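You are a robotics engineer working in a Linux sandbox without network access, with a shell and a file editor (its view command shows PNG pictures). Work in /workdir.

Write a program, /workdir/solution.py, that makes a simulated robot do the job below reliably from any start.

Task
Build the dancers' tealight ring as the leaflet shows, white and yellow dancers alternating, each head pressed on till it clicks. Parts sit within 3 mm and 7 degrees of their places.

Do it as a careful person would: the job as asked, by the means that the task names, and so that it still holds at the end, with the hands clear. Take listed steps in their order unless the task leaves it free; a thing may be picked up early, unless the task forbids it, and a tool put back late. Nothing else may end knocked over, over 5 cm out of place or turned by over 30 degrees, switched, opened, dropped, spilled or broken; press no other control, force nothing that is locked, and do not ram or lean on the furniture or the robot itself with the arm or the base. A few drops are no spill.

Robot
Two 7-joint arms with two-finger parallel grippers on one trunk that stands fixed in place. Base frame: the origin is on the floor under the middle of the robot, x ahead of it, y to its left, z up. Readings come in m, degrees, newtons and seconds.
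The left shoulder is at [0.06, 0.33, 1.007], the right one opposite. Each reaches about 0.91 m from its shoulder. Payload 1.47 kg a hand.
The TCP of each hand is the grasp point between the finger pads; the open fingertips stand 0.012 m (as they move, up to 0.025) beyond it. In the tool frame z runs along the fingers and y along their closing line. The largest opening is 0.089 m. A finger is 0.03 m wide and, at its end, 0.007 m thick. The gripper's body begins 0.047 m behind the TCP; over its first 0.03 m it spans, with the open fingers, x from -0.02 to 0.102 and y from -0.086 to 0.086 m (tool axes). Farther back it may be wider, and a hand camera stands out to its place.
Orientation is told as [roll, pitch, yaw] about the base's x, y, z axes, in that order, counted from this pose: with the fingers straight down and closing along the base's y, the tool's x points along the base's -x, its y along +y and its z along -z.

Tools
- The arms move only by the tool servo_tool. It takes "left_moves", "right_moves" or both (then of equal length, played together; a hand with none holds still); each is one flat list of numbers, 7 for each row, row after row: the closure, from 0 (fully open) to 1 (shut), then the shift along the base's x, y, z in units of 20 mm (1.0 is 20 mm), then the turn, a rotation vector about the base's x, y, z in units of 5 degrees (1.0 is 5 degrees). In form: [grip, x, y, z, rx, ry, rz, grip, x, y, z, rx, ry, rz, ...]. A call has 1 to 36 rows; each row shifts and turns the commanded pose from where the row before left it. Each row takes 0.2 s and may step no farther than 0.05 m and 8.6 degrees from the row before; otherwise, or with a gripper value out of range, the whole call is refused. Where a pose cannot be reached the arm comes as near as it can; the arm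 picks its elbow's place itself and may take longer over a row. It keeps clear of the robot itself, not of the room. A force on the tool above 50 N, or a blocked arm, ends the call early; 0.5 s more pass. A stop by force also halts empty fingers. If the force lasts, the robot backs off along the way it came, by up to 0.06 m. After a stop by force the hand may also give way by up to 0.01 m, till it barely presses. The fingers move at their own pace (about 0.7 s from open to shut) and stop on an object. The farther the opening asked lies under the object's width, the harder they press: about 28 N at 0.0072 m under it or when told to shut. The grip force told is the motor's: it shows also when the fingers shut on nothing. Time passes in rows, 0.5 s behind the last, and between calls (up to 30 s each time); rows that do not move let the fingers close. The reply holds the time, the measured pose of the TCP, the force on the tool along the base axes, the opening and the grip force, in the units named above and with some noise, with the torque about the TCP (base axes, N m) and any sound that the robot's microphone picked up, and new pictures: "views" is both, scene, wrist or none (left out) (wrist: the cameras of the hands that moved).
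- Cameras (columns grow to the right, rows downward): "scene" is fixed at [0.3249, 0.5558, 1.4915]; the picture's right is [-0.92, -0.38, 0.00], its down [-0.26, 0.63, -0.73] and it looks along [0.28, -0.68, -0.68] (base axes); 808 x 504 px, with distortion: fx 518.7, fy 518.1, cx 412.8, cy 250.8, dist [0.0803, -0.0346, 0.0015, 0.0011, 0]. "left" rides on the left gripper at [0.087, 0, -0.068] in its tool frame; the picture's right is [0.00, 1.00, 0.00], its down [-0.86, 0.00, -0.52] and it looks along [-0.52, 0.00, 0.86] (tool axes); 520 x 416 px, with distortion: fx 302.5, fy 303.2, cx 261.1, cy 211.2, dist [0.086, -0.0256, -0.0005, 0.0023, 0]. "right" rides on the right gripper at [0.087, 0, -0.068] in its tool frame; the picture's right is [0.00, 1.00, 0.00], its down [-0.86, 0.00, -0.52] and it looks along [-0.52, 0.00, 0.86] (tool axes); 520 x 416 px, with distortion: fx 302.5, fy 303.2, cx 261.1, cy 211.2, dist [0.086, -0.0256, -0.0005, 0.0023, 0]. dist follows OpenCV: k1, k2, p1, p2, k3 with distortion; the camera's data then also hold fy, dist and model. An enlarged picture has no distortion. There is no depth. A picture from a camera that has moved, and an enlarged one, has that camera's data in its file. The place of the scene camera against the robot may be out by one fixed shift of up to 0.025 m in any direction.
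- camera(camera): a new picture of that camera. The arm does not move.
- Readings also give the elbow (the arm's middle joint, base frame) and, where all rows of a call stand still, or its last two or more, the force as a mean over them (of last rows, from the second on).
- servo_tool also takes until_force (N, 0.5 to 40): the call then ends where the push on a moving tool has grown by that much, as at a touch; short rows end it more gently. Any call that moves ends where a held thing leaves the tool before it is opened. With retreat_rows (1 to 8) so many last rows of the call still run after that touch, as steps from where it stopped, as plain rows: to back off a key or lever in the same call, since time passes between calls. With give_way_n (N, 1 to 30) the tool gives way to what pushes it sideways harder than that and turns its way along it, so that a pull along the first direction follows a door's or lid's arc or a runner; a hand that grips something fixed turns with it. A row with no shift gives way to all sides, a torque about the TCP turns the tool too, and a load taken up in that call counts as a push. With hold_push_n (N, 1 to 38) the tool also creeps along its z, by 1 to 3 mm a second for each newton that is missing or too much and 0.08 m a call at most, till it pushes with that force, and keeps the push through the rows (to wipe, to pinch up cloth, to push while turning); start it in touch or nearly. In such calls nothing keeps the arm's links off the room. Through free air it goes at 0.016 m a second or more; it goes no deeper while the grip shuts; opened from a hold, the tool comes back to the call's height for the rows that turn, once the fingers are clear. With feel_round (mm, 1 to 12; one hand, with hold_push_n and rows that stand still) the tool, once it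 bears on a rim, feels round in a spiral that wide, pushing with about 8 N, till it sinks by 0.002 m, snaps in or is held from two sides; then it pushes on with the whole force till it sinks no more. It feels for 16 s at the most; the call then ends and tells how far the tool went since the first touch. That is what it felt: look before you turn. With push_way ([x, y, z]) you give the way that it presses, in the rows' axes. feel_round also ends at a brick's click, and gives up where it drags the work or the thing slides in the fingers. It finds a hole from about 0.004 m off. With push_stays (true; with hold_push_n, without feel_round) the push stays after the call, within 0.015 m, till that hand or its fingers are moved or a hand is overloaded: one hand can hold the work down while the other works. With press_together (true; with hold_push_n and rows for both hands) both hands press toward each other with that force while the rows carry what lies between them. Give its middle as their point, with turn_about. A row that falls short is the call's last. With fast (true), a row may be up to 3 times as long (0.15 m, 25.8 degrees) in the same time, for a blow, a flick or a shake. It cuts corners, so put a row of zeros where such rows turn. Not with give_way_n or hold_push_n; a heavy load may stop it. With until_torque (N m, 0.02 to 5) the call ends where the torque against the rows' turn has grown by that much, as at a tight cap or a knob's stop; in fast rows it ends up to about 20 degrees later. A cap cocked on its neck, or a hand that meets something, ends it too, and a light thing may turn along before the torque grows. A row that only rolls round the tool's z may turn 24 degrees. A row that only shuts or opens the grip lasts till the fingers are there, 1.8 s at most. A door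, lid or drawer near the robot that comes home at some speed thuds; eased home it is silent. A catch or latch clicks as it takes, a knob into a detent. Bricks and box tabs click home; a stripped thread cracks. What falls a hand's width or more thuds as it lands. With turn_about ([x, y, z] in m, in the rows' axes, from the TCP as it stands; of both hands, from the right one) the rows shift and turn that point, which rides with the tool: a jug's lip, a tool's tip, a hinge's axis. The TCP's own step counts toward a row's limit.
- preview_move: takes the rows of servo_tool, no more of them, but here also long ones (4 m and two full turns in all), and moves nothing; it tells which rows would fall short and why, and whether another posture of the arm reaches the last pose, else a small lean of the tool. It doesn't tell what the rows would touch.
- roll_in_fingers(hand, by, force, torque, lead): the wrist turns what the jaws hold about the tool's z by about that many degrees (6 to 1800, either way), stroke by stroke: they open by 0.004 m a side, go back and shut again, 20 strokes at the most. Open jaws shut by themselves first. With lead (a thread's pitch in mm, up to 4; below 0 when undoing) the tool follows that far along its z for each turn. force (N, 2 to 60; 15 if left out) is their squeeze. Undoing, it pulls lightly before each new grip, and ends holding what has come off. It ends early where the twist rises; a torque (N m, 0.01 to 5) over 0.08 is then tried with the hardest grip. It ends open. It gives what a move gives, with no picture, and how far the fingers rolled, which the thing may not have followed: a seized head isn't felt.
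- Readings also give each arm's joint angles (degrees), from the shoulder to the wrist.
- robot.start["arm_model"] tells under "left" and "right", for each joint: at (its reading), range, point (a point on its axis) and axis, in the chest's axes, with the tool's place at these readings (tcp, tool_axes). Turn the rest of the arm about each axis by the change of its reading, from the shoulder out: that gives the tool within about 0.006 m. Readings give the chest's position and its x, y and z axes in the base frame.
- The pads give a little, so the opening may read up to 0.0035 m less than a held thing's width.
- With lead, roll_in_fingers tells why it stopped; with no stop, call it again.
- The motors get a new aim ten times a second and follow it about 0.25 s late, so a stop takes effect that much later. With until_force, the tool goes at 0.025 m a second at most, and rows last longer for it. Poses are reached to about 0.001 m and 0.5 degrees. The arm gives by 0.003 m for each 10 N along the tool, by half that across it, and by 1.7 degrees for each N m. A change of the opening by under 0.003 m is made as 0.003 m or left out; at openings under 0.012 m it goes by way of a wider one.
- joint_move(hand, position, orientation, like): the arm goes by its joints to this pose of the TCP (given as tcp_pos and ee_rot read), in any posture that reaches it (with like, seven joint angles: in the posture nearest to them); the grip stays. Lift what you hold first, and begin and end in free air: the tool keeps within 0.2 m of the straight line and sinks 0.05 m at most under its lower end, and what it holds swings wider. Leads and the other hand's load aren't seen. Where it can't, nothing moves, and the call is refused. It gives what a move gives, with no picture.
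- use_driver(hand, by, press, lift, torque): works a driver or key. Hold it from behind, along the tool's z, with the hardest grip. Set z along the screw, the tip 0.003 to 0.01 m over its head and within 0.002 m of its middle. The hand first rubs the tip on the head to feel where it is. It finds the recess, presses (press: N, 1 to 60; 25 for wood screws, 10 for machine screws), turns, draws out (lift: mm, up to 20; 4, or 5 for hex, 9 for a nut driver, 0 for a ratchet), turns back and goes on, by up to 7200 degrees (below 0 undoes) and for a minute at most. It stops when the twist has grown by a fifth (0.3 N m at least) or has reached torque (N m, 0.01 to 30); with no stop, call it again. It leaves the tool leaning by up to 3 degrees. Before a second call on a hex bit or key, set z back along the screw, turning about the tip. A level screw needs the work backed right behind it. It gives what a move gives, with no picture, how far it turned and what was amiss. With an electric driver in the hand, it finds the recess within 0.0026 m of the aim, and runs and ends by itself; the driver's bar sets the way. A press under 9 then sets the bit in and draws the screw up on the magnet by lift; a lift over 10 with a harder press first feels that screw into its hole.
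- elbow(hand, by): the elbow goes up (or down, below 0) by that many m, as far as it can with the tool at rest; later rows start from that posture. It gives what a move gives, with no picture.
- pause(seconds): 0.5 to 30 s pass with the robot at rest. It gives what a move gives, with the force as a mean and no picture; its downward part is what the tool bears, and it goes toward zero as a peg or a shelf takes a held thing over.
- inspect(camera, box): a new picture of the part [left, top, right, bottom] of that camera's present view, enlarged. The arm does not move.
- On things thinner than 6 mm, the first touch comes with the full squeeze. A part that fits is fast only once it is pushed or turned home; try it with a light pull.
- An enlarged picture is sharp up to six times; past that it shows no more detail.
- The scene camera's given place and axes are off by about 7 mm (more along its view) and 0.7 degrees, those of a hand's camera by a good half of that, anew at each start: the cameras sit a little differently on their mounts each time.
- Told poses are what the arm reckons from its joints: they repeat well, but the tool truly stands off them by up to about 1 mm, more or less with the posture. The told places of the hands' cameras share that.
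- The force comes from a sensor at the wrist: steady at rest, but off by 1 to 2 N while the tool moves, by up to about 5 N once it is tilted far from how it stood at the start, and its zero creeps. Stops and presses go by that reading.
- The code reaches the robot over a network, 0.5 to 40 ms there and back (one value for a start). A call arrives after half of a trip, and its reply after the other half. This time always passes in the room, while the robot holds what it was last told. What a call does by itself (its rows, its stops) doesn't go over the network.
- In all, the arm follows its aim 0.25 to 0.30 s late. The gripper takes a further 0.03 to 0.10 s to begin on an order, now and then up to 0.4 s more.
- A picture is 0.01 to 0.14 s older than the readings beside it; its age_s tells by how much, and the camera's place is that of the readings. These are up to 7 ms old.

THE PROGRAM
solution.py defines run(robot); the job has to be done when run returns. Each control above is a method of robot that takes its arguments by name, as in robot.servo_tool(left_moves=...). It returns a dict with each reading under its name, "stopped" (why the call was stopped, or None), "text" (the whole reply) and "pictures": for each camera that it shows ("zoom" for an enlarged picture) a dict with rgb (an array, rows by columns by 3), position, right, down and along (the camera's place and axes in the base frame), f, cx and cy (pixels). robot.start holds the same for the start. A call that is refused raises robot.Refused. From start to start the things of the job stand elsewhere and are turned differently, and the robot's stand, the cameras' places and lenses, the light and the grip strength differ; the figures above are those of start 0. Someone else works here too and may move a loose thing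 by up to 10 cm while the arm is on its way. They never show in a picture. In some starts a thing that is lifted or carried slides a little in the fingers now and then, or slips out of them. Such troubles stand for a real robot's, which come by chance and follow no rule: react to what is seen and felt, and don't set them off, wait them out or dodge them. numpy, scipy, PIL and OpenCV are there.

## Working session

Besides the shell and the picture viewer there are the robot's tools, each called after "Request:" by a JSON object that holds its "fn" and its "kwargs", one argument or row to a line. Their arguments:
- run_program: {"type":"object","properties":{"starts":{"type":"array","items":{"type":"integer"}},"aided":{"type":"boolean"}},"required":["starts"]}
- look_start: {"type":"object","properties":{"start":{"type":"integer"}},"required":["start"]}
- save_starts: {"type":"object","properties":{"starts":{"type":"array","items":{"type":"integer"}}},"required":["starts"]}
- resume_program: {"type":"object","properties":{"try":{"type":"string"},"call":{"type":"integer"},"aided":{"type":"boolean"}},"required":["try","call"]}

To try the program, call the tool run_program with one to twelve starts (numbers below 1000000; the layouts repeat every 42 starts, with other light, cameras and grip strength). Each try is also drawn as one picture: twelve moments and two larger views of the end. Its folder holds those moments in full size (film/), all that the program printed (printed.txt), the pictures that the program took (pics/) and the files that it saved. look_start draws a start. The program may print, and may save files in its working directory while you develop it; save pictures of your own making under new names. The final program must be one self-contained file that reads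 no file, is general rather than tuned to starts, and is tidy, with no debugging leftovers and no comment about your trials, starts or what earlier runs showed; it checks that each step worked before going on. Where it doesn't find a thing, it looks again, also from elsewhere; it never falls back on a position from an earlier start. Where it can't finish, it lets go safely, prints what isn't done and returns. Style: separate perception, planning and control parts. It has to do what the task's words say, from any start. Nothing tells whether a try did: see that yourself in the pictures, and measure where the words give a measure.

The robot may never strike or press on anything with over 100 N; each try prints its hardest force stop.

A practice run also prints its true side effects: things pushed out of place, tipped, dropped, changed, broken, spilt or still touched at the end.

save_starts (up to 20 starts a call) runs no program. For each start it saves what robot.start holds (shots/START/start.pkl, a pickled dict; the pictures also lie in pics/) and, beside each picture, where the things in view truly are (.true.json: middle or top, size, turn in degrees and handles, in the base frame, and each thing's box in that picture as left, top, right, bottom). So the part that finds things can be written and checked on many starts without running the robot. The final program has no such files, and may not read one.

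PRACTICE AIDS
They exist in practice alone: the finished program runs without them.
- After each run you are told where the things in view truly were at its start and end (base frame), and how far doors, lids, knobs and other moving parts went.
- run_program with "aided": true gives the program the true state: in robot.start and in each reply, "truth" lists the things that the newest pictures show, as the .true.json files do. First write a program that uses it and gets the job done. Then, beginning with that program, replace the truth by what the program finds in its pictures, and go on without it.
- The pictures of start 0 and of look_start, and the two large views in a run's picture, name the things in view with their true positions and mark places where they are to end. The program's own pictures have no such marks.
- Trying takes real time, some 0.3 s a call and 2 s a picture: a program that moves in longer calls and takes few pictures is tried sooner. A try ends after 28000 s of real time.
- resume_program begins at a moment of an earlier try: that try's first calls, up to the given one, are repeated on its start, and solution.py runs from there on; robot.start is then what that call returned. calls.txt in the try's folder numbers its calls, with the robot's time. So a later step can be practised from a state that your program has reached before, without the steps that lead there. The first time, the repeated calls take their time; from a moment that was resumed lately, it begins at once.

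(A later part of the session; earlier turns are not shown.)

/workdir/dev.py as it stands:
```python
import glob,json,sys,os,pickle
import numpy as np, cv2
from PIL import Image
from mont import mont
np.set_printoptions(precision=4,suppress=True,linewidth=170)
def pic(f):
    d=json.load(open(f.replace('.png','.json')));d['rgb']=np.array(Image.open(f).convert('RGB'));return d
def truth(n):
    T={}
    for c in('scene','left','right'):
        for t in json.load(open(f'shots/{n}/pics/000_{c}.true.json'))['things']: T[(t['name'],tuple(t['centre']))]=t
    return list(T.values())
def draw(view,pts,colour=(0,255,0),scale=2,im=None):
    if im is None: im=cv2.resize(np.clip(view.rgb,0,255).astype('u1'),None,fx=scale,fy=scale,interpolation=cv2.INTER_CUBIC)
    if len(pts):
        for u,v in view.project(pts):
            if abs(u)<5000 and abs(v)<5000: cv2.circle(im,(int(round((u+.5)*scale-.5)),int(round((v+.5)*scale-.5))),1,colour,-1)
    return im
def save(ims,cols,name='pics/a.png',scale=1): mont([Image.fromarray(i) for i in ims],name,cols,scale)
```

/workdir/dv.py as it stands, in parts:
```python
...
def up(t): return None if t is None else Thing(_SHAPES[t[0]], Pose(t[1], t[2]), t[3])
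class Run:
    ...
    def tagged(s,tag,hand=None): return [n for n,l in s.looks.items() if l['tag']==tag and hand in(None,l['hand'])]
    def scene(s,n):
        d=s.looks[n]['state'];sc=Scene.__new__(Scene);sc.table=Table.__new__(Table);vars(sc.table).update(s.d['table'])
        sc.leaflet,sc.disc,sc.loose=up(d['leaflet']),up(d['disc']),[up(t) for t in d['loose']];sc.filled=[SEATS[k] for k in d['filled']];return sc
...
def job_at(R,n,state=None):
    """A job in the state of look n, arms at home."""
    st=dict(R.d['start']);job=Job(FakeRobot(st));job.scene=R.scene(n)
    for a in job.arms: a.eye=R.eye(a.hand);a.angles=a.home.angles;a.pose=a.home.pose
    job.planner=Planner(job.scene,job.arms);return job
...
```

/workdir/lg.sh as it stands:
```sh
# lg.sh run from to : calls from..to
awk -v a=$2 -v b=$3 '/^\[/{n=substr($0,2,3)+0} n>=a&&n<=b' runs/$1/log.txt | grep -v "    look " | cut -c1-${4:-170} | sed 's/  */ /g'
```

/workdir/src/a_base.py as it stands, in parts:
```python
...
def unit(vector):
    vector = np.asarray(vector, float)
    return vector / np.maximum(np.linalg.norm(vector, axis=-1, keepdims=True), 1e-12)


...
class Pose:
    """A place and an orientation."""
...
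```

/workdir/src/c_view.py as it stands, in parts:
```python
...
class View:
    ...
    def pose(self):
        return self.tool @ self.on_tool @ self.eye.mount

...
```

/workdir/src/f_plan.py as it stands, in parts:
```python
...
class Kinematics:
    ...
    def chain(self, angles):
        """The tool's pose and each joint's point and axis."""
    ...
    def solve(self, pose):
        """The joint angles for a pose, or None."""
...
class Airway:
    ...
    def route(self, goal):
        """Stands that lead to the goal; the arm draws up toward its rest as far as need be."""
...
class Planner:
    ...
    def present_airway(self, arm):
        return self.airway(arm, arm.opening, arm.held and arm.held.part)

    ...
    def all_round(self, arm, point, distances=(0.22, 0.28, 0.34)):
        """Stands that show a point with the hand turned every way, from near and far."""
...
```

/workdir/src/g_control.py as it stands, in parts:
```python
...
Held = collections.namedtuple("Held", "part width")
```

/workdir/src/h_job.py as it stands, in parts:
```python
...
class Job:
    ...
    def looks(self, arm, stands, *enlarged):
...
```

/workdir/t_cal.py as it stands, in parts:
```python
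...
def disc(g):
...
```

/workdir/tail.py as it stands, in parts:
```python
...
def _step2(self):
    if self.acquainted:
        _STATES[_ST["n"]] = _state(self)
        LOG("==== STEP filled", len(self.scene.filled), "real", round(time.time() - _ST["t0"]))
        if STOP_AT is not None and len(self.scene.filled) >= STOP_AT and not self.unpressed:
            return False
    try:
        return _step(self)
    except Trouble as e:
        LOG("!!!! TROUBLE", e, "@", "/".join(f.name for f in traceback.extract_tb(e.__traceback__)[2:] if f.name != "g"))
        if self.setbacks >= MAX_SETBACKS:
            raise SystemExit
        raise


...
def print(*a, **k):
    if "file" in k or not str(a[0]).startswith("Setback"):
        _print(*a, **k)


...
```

Request:
{"fn": "run_program", "kwargs": {
  "starts": [52,53,55,56,57,58,60,61,44,59,42,47],
  "aided": true
}}

```text
start 52: the program ran to its end; ended at 755 s after 559 calls; force stops 0; side effects: none; picture: runs/018_start52/film.png
truly, at the start (base frame, m): slotted disc middle [0.649, 0.031, 0.749], turned -70.0 degrees; dancer middle [0.558, 0.313, 0.791], turned -83.0 degrees; dancer middle [0.628, 0.322, 0.791], turned -83.0 degrees; dancer middle [0.697, 0.331, 0.791], turned -83.0 degrees; dancer middle [0.709, 0.242, 0.791], turned -83.0 degrees; dancer middle [0.639, 0.233, 0.791], turned -83.0 degrees; dancer middle [0.57, 0.224, 0.791], turned -83.0 degrees; brass holder middle [0.876, -0.327, 0.752], turned -66.0 degrees; battery tealight middle [0.908, -0.23, 0.763], turned 135.0 degrees; clear tube shade middle [0.586, -0.397, 0.777], turned -165.0 degrees; bead head middle [0.478, -0.052, 0.749], turned -89.0 degrees; bead head middle [0.469, 0.066, 0.749], turned -175.0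 degrees; bead head middle [0.715, -0.422, 0.749], turned -32.0 degrees; bead head middle [0.501, -0.153, 0.749], turned -159.0 degrees; bead head middle [0.62, -0.23, 0.757], turned -90.0 degrees; bead head middle [0.509, -0.216, 0.749], turned 114.0 degrees
truly, at the end (base frame, m): slotted disc middle [0.603, 0.068, 0.749], turned -69.0 degrees; dancer middle [0.661, 0.09, 0.791], turned -70.0 degrees; dancer middle [0.614, 0.129, 0.791], turned -9.0 degrees; dancer middle [0.557, 0.107, 0.791], turned 51.0 degrees; dancer middle [0.651, 0.03, 0.791], turned 51.0 degrees; dancer middle [0.594, 0.008, 0.791], turned -10.0 degrees; dancer middle [0.547, 0.047, 0.791], turned -69.0 degrees; brass holder middle [0.603, 0.069, 0.76], turned 50.0 degrees; battery tealight middle [0.604, 0.069, 0.775], turned 154.0 degrees; clear tube shade middle [0.604, 0.069, 0.795], turned -123.0 degrees; bead head middle [0.661, 0.09, 0.834], turned -55.0 degrees; bead head middle [0.557, 0.107, 0.834], turned -20.0 degrees; bead head middle [0.614, 0.129, 0.834], turned -26.0 degrees; bead head middle [0.594, 0.008, 0.834], turned -166.0 degrees; bead head middle [0.547, 0.047, 0.834], turned -67.0 degrees; bead head middle [0.651, 0.03, 0.834], turned 58.0 degrees
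The ring is built.
filled 15 calls 559 clock 755.1 real 943

start 53: the program ran to its end; ended at 659 s after 390 calls; force stops 0; side effects: none; picture: runs/018_start53/film.png
truly, at the start (base frame, m): slotted disc middle [0.585, 0.047, 0.749], turned -76.0 degrees; dancer middle [0.491, 0.334, 0.791], turned -99.0 degrees; dancer middle [0.56, 0.323, 0.791], turned -99.0 degrees; dancer middle [0.629, 0.312, 0.791], turned -99.0 degrees; dancer middle [0.615, 0.223, 0.791], turned -99.0 degrees; dancer middle [0.546, 0.234, 0.791], turned -99.0 degrees; dancer middle [0.476, 0.245, 0.791], turned -99.0 degrees; brass holder middle [0.403, 0.026, 0.752], turned 179.0 degrees; battery tealight middle [0.752, -0.299, 0.763], turned -141.0 degrees; clear tube shade middle [0.681, -0.389, 0.777], turned -56.0 degrees; bead head middle [0.413, -0.182, 0.749], turned -20.0 degrees; bead head middle [0.409, -0.302, 0.749], turned -42.0 degrees; bead head middle [0.538, -0.438, 0.749], turned -164.0 degrees; bead head middle [0.701, -0.221, 0.749], turned -159.0 degrees; bead head middle [0.52, -0.23, 0.757], turned -90.0 degrees; bead head middle [0.405, -0.126, 0.749], turned -50.0 degrees
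truly, at the end (base frame, m): slotted disc middle [0.586, 0.046, 0.749], turned -77.0 degrees; dancer middle [0.515, 0.562, 0.783], turned 150.0 degrees; dancer middle [0.56, 0.323, 0.791], turned -99.0 degrees; dancer middle [0.544, 0.091, 0.791], turned -137.0 degrees; dancer middle [0.615, 0.223, 0.791], turned -99.0 degrees; dancer middle [0.645, 0.06, 0.791], turned -77.0 degrees; dancer middle [0.592, 0.464, 0.783], turned 30.0 degrees; brass holder middle [0.586, 0.047, 0.76], turned -168.0 degrees; battery tealight middle [0.586, 0.047, 0.775], turned -113.0 degrees; clear tube shade middle [0.586, 0.047, 0.795], turned -29.0 degrees; bead head middle [0.413, -0.182, 0.749], turned -20.0 degrees; bead head middle [0.409, -0.302, 0.749], turned -42.0 degrees; bead head middle [0.538, -0.438, 0.749], turned -164.0 degrees; bead head middle [0.701, -0.221, 0.749], turned -159.0 degrees; bead head middle [0.52, -0.23, 0.757], turned -90.0 degrees; bead head middle [0.405, -0.126, 0.749], turned -50.0 degrees
Not done: 1 x white dancer still to be fitted.
Not done: 3 x yellow dancer still to be fitted.
Not done: 6 x head still to be fitted.
filled 5 calls 390 clock 658.7 real 952

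start 55: the program ran to its end; ended at 613 s after 490 calls; force stops 0; side effects: none; picture: runs/018_start55/film.png
truly, at the start (base frame, m): slotted disc middle [0.587, 0.011, 0.749], turned -92.0 degrees; dancer middle [0.483, 0.332, 0.791], turned -92.0 degrees; dancer middle [0.553, 0.33, 0.791], turned -92.0 degrees; dancer middle [0.623, 0.328, 0.791], turned -92.0 degrees; dancer middle [0.62, 0.238, 0.791], turned -92.0 degrees; dancer middle [0.55, 0.24, 0.791], turned -92.0 degrees; dancer middle [0.48, 0.242, 0.791], turned -92.0 degrees; brass holder middle [0.403, -0.175, 0.752], turned 58.0 degrees; battery tealight middle [0.401, -0.053, 0.763], turned -51.0 degrees; clear tube shade middle [0.754, -0.255, 0.777], turned -4.0 degrees; bead head middle [0.709, -0.177, 0.749], turned -129.0 degrees; bead head middle [0.422, -0.376, 0.749], turned -98.0 degrees; bead head middle [0.464, -0.376, 0.749], turned -59.0 degrees; bead head middle [0.41, 0.144, 0.749], turned 44.0 degrees; bead head middle [0.52, -0.23, 0.757], turned -90.0 degrees; bead head middle [0.387, 0.054, 0.749], turned -36.0 degrees
truly, at the end (base frame, m): slotted disc middle [0.588, 0.01, 0.749], turned -91.0 degrees; dancer middle [0.649, 0.009, 0.791], turned 89.0 degrees; dancer middle [0.62, 0.062, 0.791], turned 149.0 degrees; dancer middle [0.556, -0.042, 0.791], turned 149.0 degrees; dancer middle [0.618, -0.043, 0.791], turned 29.0 degrees; dancer middle [0.559, 0.064, 0.791], turned 29.0 degrees; dancer middle [0.527, 0.012, 0.791], turned -91.0 degrees; brass holder middle [0.588, 0.011, 0.76], turned 54.0 degrees; battery tealight middle [0.589, 0.011, 0.775], turned -67.0 degrees; clear tube shade middle [0.589, 0.011, 0.795], turned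 21.0 degrees; bead head middle [0.527, 0.012, 0.834], turned 3.0 degrees; bead head middle [0.559, 0.064, 0.834], turned -10.0 degrees; bead head middle [0.649, 0.009, 0.834], turned -43.0 degrees; bead head middle [0.62, 0.062, 0.834], turned 42.0 degrees; bead head middle [0.618, -0.043, 0.834], turned -13.0 degrees; bead head middle [0.556, -0.042, 0.834], turned -23.0 degrees
The ring is built.
filled 15 calls 490 clock 612.6 real 841

start 56: the program ran to its end; ended at 640 s after 505 calls; force stops 0; side effects: none; picture: runs/018_start56/film.png
truly, at the start (base frame, m): slotted disc middle [0.636, -0.066, 0.749], turned -80.0 degrees; dancer middle [0.491, 0.213, 0.791], turned -73.0 degrees; dancer middle [0.558, 0.234, 0.791], turned -73.0 degrees; dancer middle [0.625, 0.255, 0.791], turned -73.0 degrees; dancer middle [0.652, 0.169, 0.791], turned -73.0 degrees; dancer middle [0.585, 0.148, 0.791], turned -73.0 degrees; dancer middle [0.519, 0.127, 0.791], turned -73.0 degrees; brass holder middle [0.625, -0.268, 0.76], turned -90.0 degrees; battery tealight middle [0.625, -0.392, 0.77], turned -90.0 degrees; clear tube shade middle [0.558, -0.52, 0.777], turned 117.0 degrees; bead head middle [0.446, -0.248, 0.749], turned 63.0 degrees; bead head middle [0.44, -0.437, 0.749], turned 30.0 degrees; bead head middle [0.773, -0.421, 0.749], turned -100.0 degrees; bead head middle [0.698, -0.472, 0.749], turned 106.0 degrees; bead head middle [0.57, -0.33, 0.757], turned -90.0 degrees; bead head middle [0.453, -0.354, 0.749], turned -156.0 degrees
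truly, at the end (base frame, m): slotted disc middle [0.573, -0.026, 0.749], turned -80.0 degrees; dancer middle [0.633, -0.016, 0.791], turned -80.0 degrees; dancer middle [0.594, 0.031, 0.791], turned -20.0 degrees; dancer middle [0.534, 0.021, 0.791], turned 40.0 degrees; dancer middle [0.612, -0.073, 0.791], turned 40.0 degrees; dancer middle [0.552, -0.084, 0.791], turned -21.0 degrees; dancer middle [0.513, -0.036, 0.791], turned -80.0 degrees; brass holder middle [0.573, -0.026, 0.76], turned -68.0 degrees; battery tealight middle [0.573, -0.026, 0.775], turned -55.0 degrees; clear tube shade middle [0.573, -0.026, 0.795], turned 160.0 degrees; bead head middle [0.513, -0.036, 0.834], turned 74.0 degrees; bead head middle [0.534, 0.021, 0.834], turned 12.0 degrees; bead head middle [0.633, -0.016, 0.834], turned -61.0 degrees; bead head middle [0.552, -0.084, 0.834], turned 115.0 degrees; bead head middle [0.612, -0.073, 0.834], turned -51.0 degrees; bead head middle [0.594, 0.031, 0.834], turned -89.0 degrees
The ring is built.
filled 15 calls 505 clock 640.4 real 870

start 57: the program ran to its end; ended at 655 s after 521 calls; force stops 0; side effects: none; picture: runs/018_start57/film.png
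truly, at the start (base frame, m): slotted disc middle [0.561, 0.021, 0.749], turned -101.0 degrees; dancer middle [0.47, 0.339, 0.791], turned -94.0 degrees; dancer middle [0.539, 0.334, 0.791], turned -94.0 degrees; dancer middle [0.609, 0.328, 0.791], turned -94.0 degrees; dancer middle [0.603, 0.239, 0.791], turned -94.0 degrees; dancer middle [0.533, 0.244, 0.791], turned -94.0 degrees; dancer middle [0.463, 0.249, 0.791], turned -94.0 degrees; brass holder middle [0.393, -0.141, 0.752], turned -50.0 degrees; battery tealight middle [0.642, -0.377, 0.763], turned 73.0 degrees; clear tube shade middle [0.41, 0.013, 0.777], turned 144.0 degrees; bead head middle [0.419, -0.292, 0.749], turned 20.0 degrees; bead head middle [0.407, -0.246, 0.749], turned 39.0 degrees; bead head middle [0.545, -0.407, 0.749], turned -129.0 degrees; bead head middle [0.383, -0.065, 0.749], turned 71.0 degrees; bead head middle [0.52, -0.23, 0.757], turned -90.0 degrees; bead head middle [0.818, -0.255, 0.749], turned 158.0 degrees
truly, at the end (base frame, m): slotted disc middle [0.562, 0.021, 0.749], turned -101.0 degrees; dancer middle [0.602, 0.067, 0.791], turned 139.0 degrees; dancer middle [0.542, 0.079, 0.791], turned -161.0 degrees; dancer middle [0.581, -0.037, 0.791], turned -161.0 degrees; dancer middle [0.522, -0.025, 0.791], turned -41.0 degrees; dancer middle [0.502, 0.033, 0.791], turned -101.0 degrees; dancer middle [0.622, 0.009, 0.791], turned -101.0 degrees; brass holder middle [0.562, 0.021, 0.76], turned -47.0 degrees; battery tealight middle [0.562, 0.022, 0.775], turned 111.0 degrees; clear tube shade middle [0.562, 0.021, 0.795], turned 164.0 degrees; bead head middle [0.581, -0.037, 0.834], turned 57.0 degrees; bead head middle [0.522, -0.025, 0.834], turned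 42.0 degrees; bead head middle [0.602, 0.067, 0.834], turned -79.0 degrees; bead head middle [0.622, 0.009, 0.834], turned 30.0 degrees; bead head middle [0.542, 0.079, 0.834], turned -101.0 degrees; bead head middle [0.502, 0.033, 0.834], turned -137.0 degrees
The ring is built.
filled 15 calls 521 clock 654.7 real 882

start 58: the program ran to its end; ended at 898 s after 640 calls; force stops 0; side effects: ring head5 is still touched; picture: runs/018_start58/film.png
truly, at the start (base frame, m): slotted disc middle [0.717, 0.1, 0.749], turned -56.0 degrees; dancer middle [0.623, 0.38, 0.791], turned -86.0 degrees; dancer middle [0.693, 0.385, 0.791], turned -86.0 degrees; dancer middle [0.763, 0.389, 0.791], turned -86.0 degrees; dancer middle [0.768, 0.299, 0.791], turned -86.0 degrees; dancer middle [0.699, 0.295, 0.791], turned -86.0 degrees; dancer middle [0.629, 0.291, 0.791], turned -86.0 degrees; brass holder middle [0.558, -0.19, 0.752], turned 162.0 degrees; battery tealight middle [0.894, -0.233, 0.763], turned 116.0 degrees; clear tube shade middle [0.779, -0.174, 0.785], turned -92.0 degrees; bead head middle [0.634, -0.261, 0.757], turned -90.0 degrees; bead head middle [0.835, -0.348, 0.749], turned -8.0 degrees; bead head middle [0.544, 0.03, 0.749], turned 45.0 degrees; bead head middle [0.555, 0.226, 0.749], turned 57.0 degrees; bead head middle [0.679, -0.171, 0.757], turned -92.0 degrees; bead head middle [0.768, -0.287, 0.749], turned 167.0 degrees
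truly, at the end (base frame, m): slotted disc middle [0.6, 0.021, 0.749], turned -56.0 degrees; dancer middle [0.545, 0.048, 0.791], turned 64.0 degrees; dancer middle [0.595, 0.082, 0.791], turned -175.0 degrees; dancer middle [0.605, -0.04, 0.791], turned -176.0 degrees; dancer middle [0.655, -0.005, 0.791], turned -116.0 degrees; dancer middle [0.651, 0.055, 0.791], turned -56.0 degrees; dancer middle [0.55, -0.013, 0.791], turned -56.0 degrees; brass holder middle [0.6, 0.022, 0.76], turned 179.0 degrees; battery tealight middle [0.601, 0.022, 0.775], turned -72.0 degrees; clear tube shade middle [0.601, 0.021, 0.795], turned -75.0 degrees; bead head middle [0.634, -0.261, 0.757], turned -90.0 degrees; bead head middle [0.545, 0.048, 0.834], turned 55.0 degrees; bead head middle [0.651, 0.055, 0.834], turned 49.0 degrees; bead head middle [0.605, -0.04, 0.834], turned 4.0 degrees; bead head middle [0.679, -0.171, 0.757], turned -92.0 degrees; bead head middle [0.56, 0.182, 0.873], turned 63.0 degrees
filled 12 calls 640 clock 897.8 real 1089

start 60: the program ran to its end; ended at 760 s after 569 calls; force stops 0; side effects: none; picture: runs/018_start60/film.png
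truly, at the start (base frame, m): slotted disc middle [0.514, 0.155, 0.749], turned -117.0 degrees; dancer middle [0.419, 0.431, 0.791], turned -94.0 degrees; dancer middle [0.489, 0.426, 0.791], turned -94.0 degrees; dancer middle [0.559, 0.42, 0.791], turned -94.0 degrees; dancer middle [0.552, 0.331, 0.791], turned -94.0 degrees; dancer middle [0.482, 0.336, 0.791], turned -94.0 degrees; dancer middle [0.412, 0.342, 0.791], turned -94.0 degrees; brass holder middle [0.354, -0.111, 0.752], turned 89.0 degrees; battery tealight middle [0.568, -0.328, 0.763], turned -176.0 degrees; clear tube shade middle [0.432, -0.238, 0.783], turned -94.0 degrees; bead head middle [0.654, -0.162, 0.749], turned -62.0 degrees; bead head middle [0.346, -0.165, 0.749], turned 173.0 degrees; bead head middle [0.347, -0.049, 0.749], turned 107.0 degrees; bead head middle [0.34, 0.0, 0.749], turned -72.0 degrees; bead head middle [0.47, -0.13, 0.757], turned -90.0 degrees; bead head middle [0.655, -0.058, 0.749], turned -13.0 degrees
truly, at the end (base frame, m): slotted disc middle [0.515, 0.155, 0.749], turned -117.0 degrees; dancer middle [0.566, 0.188, 0.791], turned 123.0 degrees; dancer middle [0.511, 0.216, 0.791], turned -177.0 degrees; dancer middle [0.519, 0.094, 0.791], turned -177.0 degrees; dancer middle [0.569, 0.127, 0.791], turned -117.0 degrees; dancer middle [0.461, 0.182, 0.791], turned -117.0 degrees; dancer middle [0.464, 0.121, 0.791], turned 123.0 degrees; brass holder middle [0.515, 0.155, 0.76], turned 120.0 degrees; battery tealight middle [0.515, 0.156, 0.775], turned -124.0 degrees; clear tube shade middle [0.515, 0.156, 0.795], turned -135.0 degrees; bead head middle [0.461, 0.182, 0.834], turned -15.0 degrees; bead head middle [0.464, 0.121, 0.834], turned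 175.0 degrees; bead head middle [0.569, 0.127, 0.834], turned 153.0 degrees; bead head middle [0.519, 0.094, 0.834], turned -39.0 degrees; bead head middle [0.566, 0.188, 0.834], turned -42.0 degrees; bead head middle [0.511, 0.216, 0.834], turned 22.0 degrees
The ring is built.
filled 15 calls 569 clock 759.6 real 971

start 61: the program ran to its end; ended at 635 s after 505 calls; force stops 0; side effects: none; picture: runs/018_start61/film.png
truly, at the start (base frame, m): slotted disc middle [0.617, 0.004, 0.749], turned -86.0 degrees; dancer middle [0.524, 0.274, 0.791], turned -86.0 degrees; dancer middle [0.594, 0.279, 0.791], turned -86.0 degrees; dancer middle [0.663, 0.284, 0.791], turned -86.0 degrees; dancer middle [0.67, 0.194, 0.791], turned -86.0 degrees; dancer middle [0.6, 0.189, 0.791], turned -86.0 degrees; dancer middle [0.53, 0.184, 0.791], turned -86.0 degrees; brass holder middle [0.46, -0.062, 0.752], turned 161.0 degrees; battery tealight middle [0.829, -0.385, 0.763], turned -58.0 degrees; clear tube shade middle [0.586, -0.453, 0.777], turned -170.0 degrees; bead head middle [0.439, -0.16, 0.749], turned 172.0 degrees; bead head middle [0.433, 0.031, 0.749], turned -41.0 degrees; bead head middle [0.445, -0.271, 0.749], turned 172.0 degrees; bead head middle [0.657, -0.401, 0.749], turned -159.0 degrees; bead head middle [0.586, -0.27, 0.757], turned -90.0 degrees; bead head middle [0.462, -0.364, 0.749], turned 127.0 degrees
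truly, at the end (base frame, m): slotted disc middle [0.605, 0.014, 0.749], turned -87.0 degrees; dancer middle [0.666, 0.018, 0.791], turned -87.0 degrees; dancer middle [0.544, 0.011, 0.791], turned -86.0 degrees; dancer middle [0.577, -0.04, 0.791], turned -27.0 degrees; dancer middle [0.638, -0.037, 0.791], turned 33.0 degrees; dancer middle [0.572, 0.065, 0.791], turned 34.0 degrees; dancer middle [0.633, 0.068, 0.791], turned -27.0 degrees; brass holder middle [0.605, 0.014, 0.76], turned 163.0 degrees; battery tealight middle [0.605, 0.014, 0.775], turned -28.0 degrees; clear tube shade middle [0.605, 0.014, 0.795], turned -123.0 degrees; bead head middle [0.633, 0.068, 0.834], turned -152.0 degrees; bead head middle [0.638, -0.037, 0.834], turned -39.0 degrees; bead head middle [0.577, -0.04, 0.834], turned -139.0 degrees; bead head middle [0.666, 0.018, 0.834], turned -50.0 degrees; bead head middle [0.544, 0.011, 0.834], turned -74.0 degrees; bead head middle [0.572, 0.065, 0.834], turned 158.0 degrees
The ring is built.
filled 15 calls 505 clock 635.4 real 871

start 44: the program ran to its end; ended at 631 s after 500 calls; force stops 0; side effects: none; picture: runs/018_start44/film.png
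truly, at the start (base frame, m): slotted disc middle [0.542, 0.091, 0.749], turned -97.0 degrees; dancer middle [0.466, 0.387, 0.791], turned -97.0 degrees; dancer middle [0.536, 0.378, 0.791], turned -97.0 degrees; dancer middle [0.605, 0.369, 0.791], turned -97.0 degrees; dancer middle [0.593, 0.28, 0.791], turned -97.0 degrees; dancer middle [0.524, 0.289, 0.791], turned -97.0 degrees; dancer middle [0.455, 0.298, 0.791], turned -97.0 degrees; brass holder middle [0.485, -0.328, 0.752], turned -151.0 degrees; battery tealight middle [0.404, 0.012, 0.763], turned -62.0 degrees; clear tube shade middle [0.632, -0.371, 0.777], turned 91.0 degrees; bead head middle [0.384, -0.129, 0.749], turned -63.0 degrees; bead head middle [0.378, -0.252, 0.749], turned 12.0 degrees; bead head middle [0.722, -0.177, 0.749], turned 46.0 degrees; bead head middle [0.56, -0.263, 0.757], turned 24.0 degrees; bead head middle [0.52, -0.18, 0.757], turned -90.0 degrees; bead head middle [0.428, -0.115, 0.749], turned -91.0 degrees
truly, at the end (base frame, m): slotted disc middle [0.543, 0.091, 0.749], turned -97.0 degrees; dancer middle [0.58, 0.14, 0.791], turned 143.0 degrees; dancer middle [0.519, 0.147, 0.791], turned -157.0 degrees; dancer middle [0.567, 0.035, 0.791], turned -157.0 degrees; dancer middle [0.506, 0.042, 0.791], turned 143.0 degrees; dancer middle [0.482, 0.099, 0.791], turned 83.0 degrees; dancer middle [0.604, 0.083, 0.791], turned 83.0 degrees; brass holder middle [0.543, 0.091, 0.76], turned -114.0 degrees; battery tealight middle [0.544, 0.091, 0.775], turned -42.0 degrees; clear tube shade middle [0.544, 0.092, 0.795], turned 134.0 degrees; bead head middle [0.482, 0.099, 0.834], turned -89.0 degrees; bead head middle [0.58, 0.14, 0.834], turned 35.0 degrees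; bead head middle [0.567, 0.035, 0.834], turned -36.0 degrees; bead head middle [0.506, 0.042, 0.834], turned 63.0 degrees; bead head middle [0.519, 0.147, 0.834], turned -79.0 degrees; bead head middle [0.604, 0.083, 0.834], turned 116.0 degrees
The ring is built.
filled 15 calls 500 clock 630.6 real 859

start 59: the program ran to its end; ended at 665 s after 519 calls; force stops 0; side effects: none; picture: runs/018_start59/film.png
truly, at the start (base frame, m): slotted disc middle [0.575, -0.007, 0.749], turned -82.0 degrees; dancer middle [0.46, 0.269, 0.791], turned -89.0 degrees; dancer middle [0.53, 0.271, 0.791], turned -89.0 degrees; dancer middle [0.6, 0.272, 0.791], turned -89.0 degrees; dancer middle [0.601, 0.182, 0.791], turned -89.0 degrees; dancer middle [0.531, 0.181, 0.791], turned -89.0 degrees; dancer middle [0.461, 0.179, 0.791], turned -89.0 degrees; brass holder middle [0.41, 0.08, 0.752], turned -26.0 degrees; battery tealight middle [0.407, -0.433, 0.763], turned 134.0 degrees; clear tube shade middle [0.62, -0.28, 0.785], turned -90.0 degrees; bead head middle [0.678, -0.195, 0.749], turned -13.0 degrees; bead head middle [0.586, -0.483, 0.749], turned 39.0 degrees; bead head middle [0.431, -0.209, 0.749], turned 49.0 degrees; bead head middle [0.392, 0.015, 0.749], turned -3.0 degrees; bead head middle [0.52, -0.28, 0.757], turned -90.0 degrees; bead head middle [0.683, -0.382, 0.749], turned 57.0 degrees
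truly, at the end (base frame, m): slotted disc middle [0.575, -0.007, 0.749], turned -82.0 degrees; dancer middle [0.636, 0.001, 0.791], turned -83.0 degrees; dancer middle [0.599, 0.05, 0.791], turned -22.0 degrees; dancer middle [0.539, 0.042, 0.791], turned 37.0 degrees; dancer middle [0.613, -0.055, 0.791], turned 37.0 degrees; dancer middle [0.552, -0.063, 0.791], turned -23.0 degrees; dancer middle [0.515, -0.015, 0.791], turned -82.0 degrees; brass holder middle [0.576, -0.007, 0.76], turned -6.0 degrees; battery tealight middle [0.576, -0.006, 0.775], turned -169.0 degrees; clear tube shade middle [0.576, -0.006, 0.795], turned -50.0 degrees; bead head middle [0.599, 0.05, 0.834], turned -113.0 degrees; bead head middle [0.539, 0.042, 0.834], turned 154.0 degrees; bead head middle [0.613, -0.055, 0.834], turned 128.0 degrees; bead head middle [0.636, 0.001, 0.834], turned 18.0 degrees; bead head middle [0.515, -0.015, 0.834], turned -82.0 degrees; bead head middle [0.552, -0.063, 0.834], turned -146.0 degrees
The ring is built.
filled 15 calls 519 clock 664.6 real 895

start 42: the program ran to its end; ended at 736 s after 554 calls; force stops 0; side effects: none; picture: runs/018_start42/film.png
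truly, at the start (base frame, m): slotted disc middle [0.687, -0.029, 0.749], turned -83.0 degrees; dancer middle [0.555, 0.28, 0.791], turned -86.0 degrees; dancer middle [0.624, 0.285, 0.791], turned -86.0 degrees; dancer middle [0.694, 0.29, 0.791], turned -86.0 degrees; dancer middle [0.7, 0.2, 0.791], turned -86.0 degrees; dancer middle [0.631, 0.195, 0.791], turned -86.0 degrees; dancer middle [0.561, 0.19, 0.791], turned -86.0 degrees; brass holder middle [0.582, -0.452, 0.752], turned 9.0 degrees; battery tealight middle [0.844, -0.287, 0.763], turned -162.0 degrees; clear tube shade middle [0.672, -0.438, 0.777], turned 91.0 degrees; bead head middle [0.502, -0.212, 0.749], turned 164.0 degrees; bead head middle [0.555, -0.097, 0.749], turned 107.0 degrees; bead head middle [0.509, -0.144, 0.749], turned 168.0 degrees; bead head middle [0.857, -0.383, 0.749], turned -52.0 degrees; bead head middle [0.633, -0.272, 0.757], turned -87.0 degrees; bead head middle [0.498, -0.29, 0.749], turned 33.0 degrees
truly, at the end (base frame, m): slotted disc middle [0.605, 0.016, 0.749], turned -83.0 degrees; dancer middle [0.666, 0.023, 0.791], turned -83.0 degrees; dancer middle [0.629, 0.072, 0.791], turned -23.0 degrees; dancer middle [0.582, -0.04, 0.791], turned -23.0 degrees; dancer middle [0.545, 0.009, 0.791], turned -83.0 degrees; dancer middle [0.569, 0.065, 0.791], turned 37.0 degrees; dancer middle [0.642, -0.033, 0.791], turned 37.0 degrees; brass holder middle [0.605, 0.016, 0.76], turned 59.0 degrees; battery tealight middle [0.606, 0.016, 0.775], turned -128.0 degrees; clear tube shade middle [0.606, 0.016, 0.795], turned 144.0 degrees; bead head middle [0.569, 0.065, 0.834], turned 144.0 degrees; bead head middle [0.629, 0.072, 0.834], turned -156.0 degrees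; bead head middle [0.545, 0.009, 0.834], turned 155.0 degrees; bead head middle [0.666, 0.023, 0.834], turned 37.0 degrees; bead head middle [0.642, -0.033, 0.834], turned -65.0 degrees; bead head middle [0.582, -0.04, 0.834], turned 72.0 degrees
The ring is built.
filled 15 calls 554 clock 736.2 real 989

start 47: the program ran to its end; ended at 611 s after 485 calls; force stops 0; side effects: none; picture: runs/018_start47/film.png
truly, at the start (base frame, m): slotted disc middle [0.489, 0.049, 0.749], turned -102.0 degrees; dancer middle [0.439, 0.342, 0.791], turned -103.0 degrees; dancer middle [0.507, 0.327, 0.791], turned -103.0 degrees; dancer middle [0.575, 0.312, 0.791], turned -103.0 degrees; dancer middle [0.555, 0.224, 0.791], turned -103.0 degrees; dancer middle [0.487, 0.239, 0.791], turned -103.0 degrees; dancer middle [0.419, 0.255, 0.791], turned -103.0 degrees; brass holder middle [0.352, -0.164, 0.752], turned 40.0 degrees; battery tealight middle [0.342, -0.307, 0.763], turned -59.0 degrees; clear tube shade middle [0.427, -0.399, 0.777], turned -67.0 degrees; bead head middle [0.353, 0.038, 0.749], turned 41.0 degrees; bead head middle [0.362, -0.225, 0.749], turned 168.0 degrees; bead head middle [0.63, -0.139, 0.749], turned 4.0 degrees; bead head middle [0.701, -0.212, 0.749], turned 85.0 degrees; bead head middle [0.47, -0.23, 0.757], turned -90.0 degrees; bead head middle [0.593, -0.416, 0.749], turned 153.0 degrees
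truly, at the end (base frame, m): slotted disc middle [0.489, 0.049, 0.749], turned -102.0 degrees; dancer middle [0.53, 0.094, 0.791], turned 137.0 degrees; dancer middle [0.448, 0.003, 0.791], turned 138.0 degrees; dancer middle [0.508, -0.009, 0.791], turned -163.0 degrees; dancer middle [0.549, 0.036, 0.791], turned 78.0 degrees; dancer middle [0.429, 0.062, 0.791], turned 78.0 degrees; dancer middle [0.471, 0.107, 0.791], turned -162.0 degrees; brass holder middle [0.489, 0.049, 0.76], turned 59.0 degrees; battery tealight middle [0.489, 0.048, 0.775], turned -12.0 degrees; clear tube shade middle [0.489, 0.05, 0.795], turned -14.0 degrees; bead head middle [0.429, 0.062, 0.834], turned -179.0 degrees; bead head middle [0.448, 0.003, 0.834], turned -172.0 degrees; bead head middle [0.549, 0.036, 0.834], turned -151.0 degrees; bead head middle [0.508, -0.009, 0.834], turned -170.0 degrees; bead head middle [0.471, 0.107, 0.834], turned -25.0 degrees; bead head middle [0.53, 0.094, 0.834], turned -173.0 degrees
The ring is built.
filled 15 calls 485 clock 611.4 real 846
```

```bash
cd /workdir; for r in runs/018_*; do echo "== $r"; grep "!!!! " $r/log.txt | cut -c1-140 | sed 's/  */ /g; s/!!!! TROUBLE//'; done
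```

```text
== runs/018_start42
[314 418.7]  the disc is not where it was @ fill/_insert2/insert/aim/follow_disc
[319 423.3]  the disc is not where it was @ carry_on/_insert2/insert/aim/follow_disc
[352 484.2]  the head does not go in @ fill/_insert2/insert
== runs/018_start44
== runs/018_start47
== runs/018_start52
[ 52 84.6]  the disc is not where it was @ make_room/move_disc/pick/confirmed
== runs/018_start53
[140 188.4]  the white dancer slipped out of the fingers @ fill/_insert2/insert/travel/fly/swing/call
[216 317.7]  no loose white dancer is in sight @ fill/choose
[241 356.1]  no loose white dancer is in sight @ fill/choose
[308 515.1]  the white dancer slipped out of the fingers @ fill/pick/rise/move/line/rows/call
[375 643.9]  the robot refused a move: it found no way there; nothing moved @ fill/_insert2/insert/travel/fly/swing/call
[376 643.9]  the robot refused a move: it found no way there; nothing moved @ look_again/looks/travel/fly/swing/call
[377 643.9]  the robot refused a move: it found no way there; nothing moved @ look_again/looks/travel/fly/swing/call
[378 643.9]  the robot refused a move: it found no way there; nothing moved @ look_again/looks/travel/fly/swing/call
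[379 643.9]  the robot refused a move: it found no way there; nothing moved @ look_again/looks/travel/fly/swing/call
== runs/018_start55
== runs/018_start56
== runs/018_start57
[ 30 46.6]  the robot refused a move: it found no way there; nothing moved @ get_to_know/looks/travel/fly/swing/call
== runs/018_start58
[133 191.9]  the disc is not where it was @ fill/_insert2/insert/aim/follow_disc
[137 197.3]  the disc is not where it was @ carry_on/_insert2/insert/aim/follow_disc
[430 573.9]  no hand can take the head @ fill/unblock
[454 615.0]  no hand can take the head @ fill/unblock
[511 692.8]  no hand can take the head @ fill/unblock
[535 732.7]  no hand can take the head @ fill/unblock
[559 767.8]  no hand can take the head @ fill/unblock
[602 852.5]  the head does not go in @ fill/_insert2/insert
[636 897.8]  the robot refused a move: it found no way there; nothing moved @ fill/_insert2/insert/travel/fly/swing/call
[637 897.8]  the robot refused a move: it found no way there; nothing moved @ look_again/looks/travel/fly/swing/call
[638 897.8]  the robot refused a move: it found no way there; nothing moved @ look_again/looks/travel/fly/swing/call
[639 897.8]  the robot refused a move: it found no way there; nothing moved @ look_again/looks/travel/fly/swing/call
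[640 897.8]  the robot refused a move: it found no way there; nothing moved @ look_again/looks/travel/fly/swing/call
== runs/018_start59
== runs/018_start60
[291 381.2]  the head is not where it was @ fill/pick/confirmed
[475 624.2]  no loose head is in sight @ fill/choose
== runs/018_start61
```

```bash
cd /workdir && bash lg.sh 018_start53 368 380 210; echo; bash lg.sh 018_start58 628 637 210; echo; bash lg.sh 018_start57 24 33 210; grep -n "375\|376" runs/018_start53/calls.txt | head -4 | cut -c1-500
```

```text
[368 636.0] . servo l 2r g0.19 d[ 1.2 -1.2 -15.3] -> [0.4489 0.5092 0.7741] F [ 0.8 -0.3 1.9] w 0.0721 
[369 637.2] . servo l 2r g0.19 d[ -0.8 0.8 -17.7] {'until_force': 8} -> [0.4486 0.5094 0.7659] F [ 0.9 -0.4 1.8] w 0.0721 
[370 638.9] . servo l 2r g1.00 d[0. 0. 0.] -> [0.4485 0.5094 0.7659] F [ 0.9 -0.5 1.8] w 0.0522 
[371 640.4] . servo l 5r g1.00 d[ 0. 0. 18.8] -> [0.4484 0.5092 0.7806] F [ 0.5 -0.5 1.7] w 0.0522 
[372 642.2] . servo l 6r g1.00 d[ 0. 0. 127.6] -> [0.4484 0.5093 0.8867] F [ 1.1 -0.3 1.6] w 0.0522 
[373 642.2] in_hand white dancer [0.47 0.5216 0.8651] lean 89.7 yaw -60.1 sc 0.83 | err [ 0. -0.4 0.1] tilt 90 yaw 120.0 change [ 0.5 -0. 0.5] (0.0s)
[374 643.9] . joint l -> [0.512 0.4926 0.9061] F [ 0.9 -0.5 0.9] w 0.0522 
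[375 643.9] REFUSED joint_move it found no way there; nothing moved
[375 643.9] !!!! TROUBLE the robot refused a move: it found no way there; nothing moved @ fill/_insert2/insert/travel/fly/swing/call
[375 643.9] ==== STEP filled 5 real 939
[376 643.9] REFUSED joint_move it found no way there; nothing moved
[376 643.9] !!!! TROUBLE the robot refused a move: it found no way there; nothing moved @ look_again/looks/travel/fly/swing/call
[376 643.9] ==== STEP filled 5 real 939
[377 643.9] REFUSED joint_move it found no way there; nothing moved
[377 643.9] !!!! TROUBLE the robot refused a move: it found no way there; nothing moved @ look_again/looks/travel/fly/swing/call
[377 643.9] ==== STEP filled 5 real 939
[378 643.9] REFUSED joint_move it found no way there; nothing moved
[378 643.9] !!!! TROUBLE the robot refused a move: it found no way there; nothing moved @ look_again/looks/travel/fly/swing/call
[378 643.9] ==== STEP filled 5 real 940
[379 643.9] REFUSED joint_move it found no way there; nothing moved
[379 643.9] !!!! TROUBLE the robot refused a move: it found no way there; nothing moved @ look_again/looks/travel/fly/swing/call
[380 645.3] . joint l -> [0.5167 0.4828 0.9234] F [ 0.9 -0.2 0.8] w 0.0522 

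[628 890.3] . servo r 5r g0.56 d[ -0.4 0.4 -115.9] -> [0.5498 0.1865 0.8007] F [ 0.5 -0.2 -0.1] w 0.0388 
[629 890.3] confirmed head [0.5607 0.1812 0.749 ] lean 89.3 yaw 63.7 sc 0.00 | err [ 0.7 -0.8 -0. ] tilt 90 yaw 63.0 (0.0s)
[630 891.4] . servo r 2r g0.56 d[ 1.5 0. -15.5] -> [0.5509 0.1865 0.7932] F [ 0.3 -0.7 -0.1] w 0.0388 
[631 893.1] . servo r 2r g0.56 d[ -0.7 0. -47.1] {'until_force': 8} -> [0.5507 0.1865 0.7697] F [ 0.2 -0.2 0.1] w 0.0388 
[632 894.5] . servo r 2r g1.00 d[0. 0. 0.] -> [0.5507 0.1865 0.7697] F [ 0.3 -0.3 0.2] w 0.0187 
[633 896.1] . servo r 5r g1.00 d[ 0. 0. 18.8] -> [0.5509 0.1869 0.7848] F [ 0.3 -0.1 0. ] w 0.0187 
[634 897.8] . servo r 6r g1.00 d[ 0. 0. 130.3] -> [0.5504 0.1863 0.8927] F [ 0.6 -0.5 -0.5] w 0.0187 
[635 897.8] in_hand head [0.5604 0.1807 0.8725] lean 89.2 yaw -22.6 sc 0.71 | err [ 0.4 -1.3 -0.5] tilt 90 yaw 63.0 change [-0.5 -0.4 -0.3] (0.1s)
[636 897.8] REFUSED joint_move it found no way there; nothing moved
[636 897.8] !!!! TROUBLE the robot refused a move: it found no way there; nothing moved @ fill/_insert2/insert/travel/fly/swing/call
[636 897.8] ==== STEP filled 12 real 1088
[637 897.8] REFUSED joint_move it found no way there; nothing moved
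[637 897.8] !!!! TROUBLE the robot refused a move: it found no way there; nothing moved @ look_again/looks/travel/fly/swing/call
[637 897.8] ==== STEP filled 12 real 1089

[ 25 40.4] . joint r -> [0.5383 0.0559 0.9954] F [ 0.1 -0.1 -0.2] w 0.0887 
[ 27 42.5] . joint r -> [0.5666 0.0227 0.8839] F [ 0.2 0.2 -0.2] w 0.0887 
[ 28 42.5] calibrate 6 views disc [0.5607 0.0211 0.749 ] lean 0.0 yaw 48.8 sc 0.91 | err [-0.3 0.1 0. ] tilt 0 yaw -101.0 mount [ 2.2601 1.1156 -1.4945] [-0.0714 -0.1016 -0.1594] (0.5s)
[ 29 46.6] . joint r -> [ 0.4796 -0.3249 1.1298] F [-0.2 0. 0. ] w 0.0887 
[ 30 46.6] REFUSED joint_move it found no way there; nothing moved
[ 30 46.6] !!!! TROUBLE the robot refused a move: it found no way there; nothing moved @ get_to_know/looks/travel/fly/swing/call
[ 31 48.4] . joint l -> [0.4205 0.33 1.117 ] F [0. 0. 0.2] w 0.0887 
[ 33 51.0] . joint l -> [0.6798 0.33 1.1172] F [-0.1 0.3 0. ] w 0.0887 
375:375 645.3 s joint_move
376:376 648.1 s joint_move
```

```bash
cd /workdir && cat > t1.py <<'E'
from dv import *
def dev(arm,a,b):
    P=np.array([arm.kinematics.chain(q)[0].pos for q in np.linspace(a,b,30)])
    d=unit(P[-1]-P[0]);t=np.clip((P-P[0])@d,0,np.linalg.norm(P[-1]-P[0]))
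    return f"off {np.linalg.norm(P-P[0]-t[:,None]*d,axis=1).max():.3f} sink {min(P[0,2],P[-1,2])-P[:,2].min():.3f} {np.round(a)} -> {np.round(b)} {np.round(P[-1],3)}"
R=Run('018_start57')
n=R.tagged('get_to_know','right')[-1]
job=job_at(R,n);arm=job.arms[0]
d=R.looks[n]['state']['disc'];print(d[1])
job.scene.disc.pose.pos[:2]=(.5607,.0211)
st=job.planner.all_round(arm,job.scene.disc.middle)
for s in job.planner.present_airway(arm).route(st[0]): print(dev(arm,arm.angles,s.angles));arm.angles=s.angles
for name,hand,n in (('018_start58',1,635),('018_start53',0,373)):
    R=Run(name);job=job_at(R,n);arm=job.arms[hand];l=R.looks[n]
    arm.pose=Pose(*l['tool']);arm.angles=arm.kinematics.solve(arm.pose);arm.opening=l['opening'];h=l['state']['held'][hand];arm.held=Held(up(h[0]),h[1])
    st=job.planner.all_round(arm,job.scene.disc.middle,distances=(.38,.34))
    for s in job.planner.present_airway(arm).route(st[2]): print(dev(arm,arm.angles,s.angles));arm.angles=s.angles
E
python t1.py; grep "transfer [lr]" runs/018_start58/log.txt | tail -1;  grep "transfer [lr]" runs/018_start53/log.txt | tail -1
```

```text
[0.5602 0.0208 0.74  ]
off 0.136 sink 0.000 [-39. -38.   0. 123.   0.  95. -39.] -> [  31.   28.    0.   93.   -0.   59. -150.] [0.565 0.021 0.885]
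off 0.013 sink 0.000 [ 59.  53.   0.  59. -47.  72. -76.] -> [37. 19.  0. 84. -9. 64. 37.] [0.581 0.018 1.038]
off 0.012 sink 0.002 [-18.  10.   0. 170.  12. -60.   0.] -> [-18.  -5.   0. 156.   8. -13.   0.] [0.511 0.495 0.906]
off 0.115 sink 0.000 [-18.  -5.   0. 156.   8. -13.   0.] -> [ 31.  17.   0.  71.   0.  92. -28.] [0.532 0.049 1.116]
off 0.006 sink 0.000 [ 31.  17.   0.  71.   0.  92. -28.] -> [ 31.  40.   0.  49.   0.  91. -28.] [ 0.615 -0.001  1.033]
[623  879.9] transfer right grip [21.  0. 21.] pitch 45 open 0.039 [[0.55  0.186 0.77 ] tilt 44 cam 152 c40] [[0.575 0.079 0.845] tilt 45 cam 4 c111] (0.7s)
[360  623.9] transfer left grip [ 0. 21. 68.] pitch -30 open 0.072 [[0.449 0.509 0.765] tilt 60 cam 30 c56] [[ 0.562 -0.033  0.816] tilt 30 cam -107 c74] (0.2s)
```

```bash
cd /workdir && bash lg.sh 018_start53 380 392 150 | grep -v transfer; python - <<'E'
import cv2,glob,numpy as np
ims=[cv2.imread(sorted(glob.glob(f'runs/018_start{s}/film/*'))[-1]) for s in (58,)]
f=cv2.imread('runs/018_start58/film.png');print(f.shape)
cv2.imwrite('pics/a.png',f[-f.shape[0]*2//5:])
E
```

```text
[380 645.3] . joint l -> [0.5167 0.4828 0.9234] F [ 0.9 -0.2 0.8] w 0.0522 
[381 648.1] . joint l -> [0.5075 0.5754 0.9754] F [ 0.1 0.1 -0.7] w 0.0522 
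[382 649.1] . joint l -> [0.527 0.5816 0.9301] F [ 0.2 0.2 -0.8] w 0.0522 
[383 649.1] in_hand white dancer [0.5163 0.5629 0.9052] lean 0.7 yaw -30.1 sc 0.75 | err [ 0.3 -0.1 0.2] tilt 0 yaw 150.0 change [-0.4 0. 0.1] (0
[384 650.9] . servo l 6r g1.00 d[ -0.6 -1.4 -138.5] -> [0.5263 0.5799 0.8141] F [ 0.1 0.2 -0.7] w 0.0522 
[385 651.9] . servo l 2r g1.00 d[ 0.5 1.1 -10.9] {'until_force': 3} -> [0.5266 0.58 0.8088] F [ 0. 0.5 -0.7] w 0.0522 
[386 653.0] . servo l 2r g0.36 d[0. 0. 0.] -> [0.5265 0.58 0.8089] F [-0.1 0.4 -0.6] w 0.0567 
[387 654.2] . servo l 2r g0.29 d[0. 0. 0.] -> [0.5265 0.58 0.8089] F [ 0. 0.4 -0.7] w 0.0626 
[388 655.1] . servo l 2r g0.29 d[ 0. 0. 40.] -> [0.5266 0.5803 0.8286] F [ 0. 0.3 -0.7] w 0.0626 
[389 656.5] . servo l 4r g0.29 d[ 0. 0. 74.5] -> [0.5261 0.5811 0.8845] F [ 0. 0.1 -0.8] w 0.0626 
[390 658.7] . joint l -> [0.2698 0.5001 1.1299] F [0. 0.3 0.3] w 0.0626 
[390 658.7] END real 952
(1000, 1280, 3)
```

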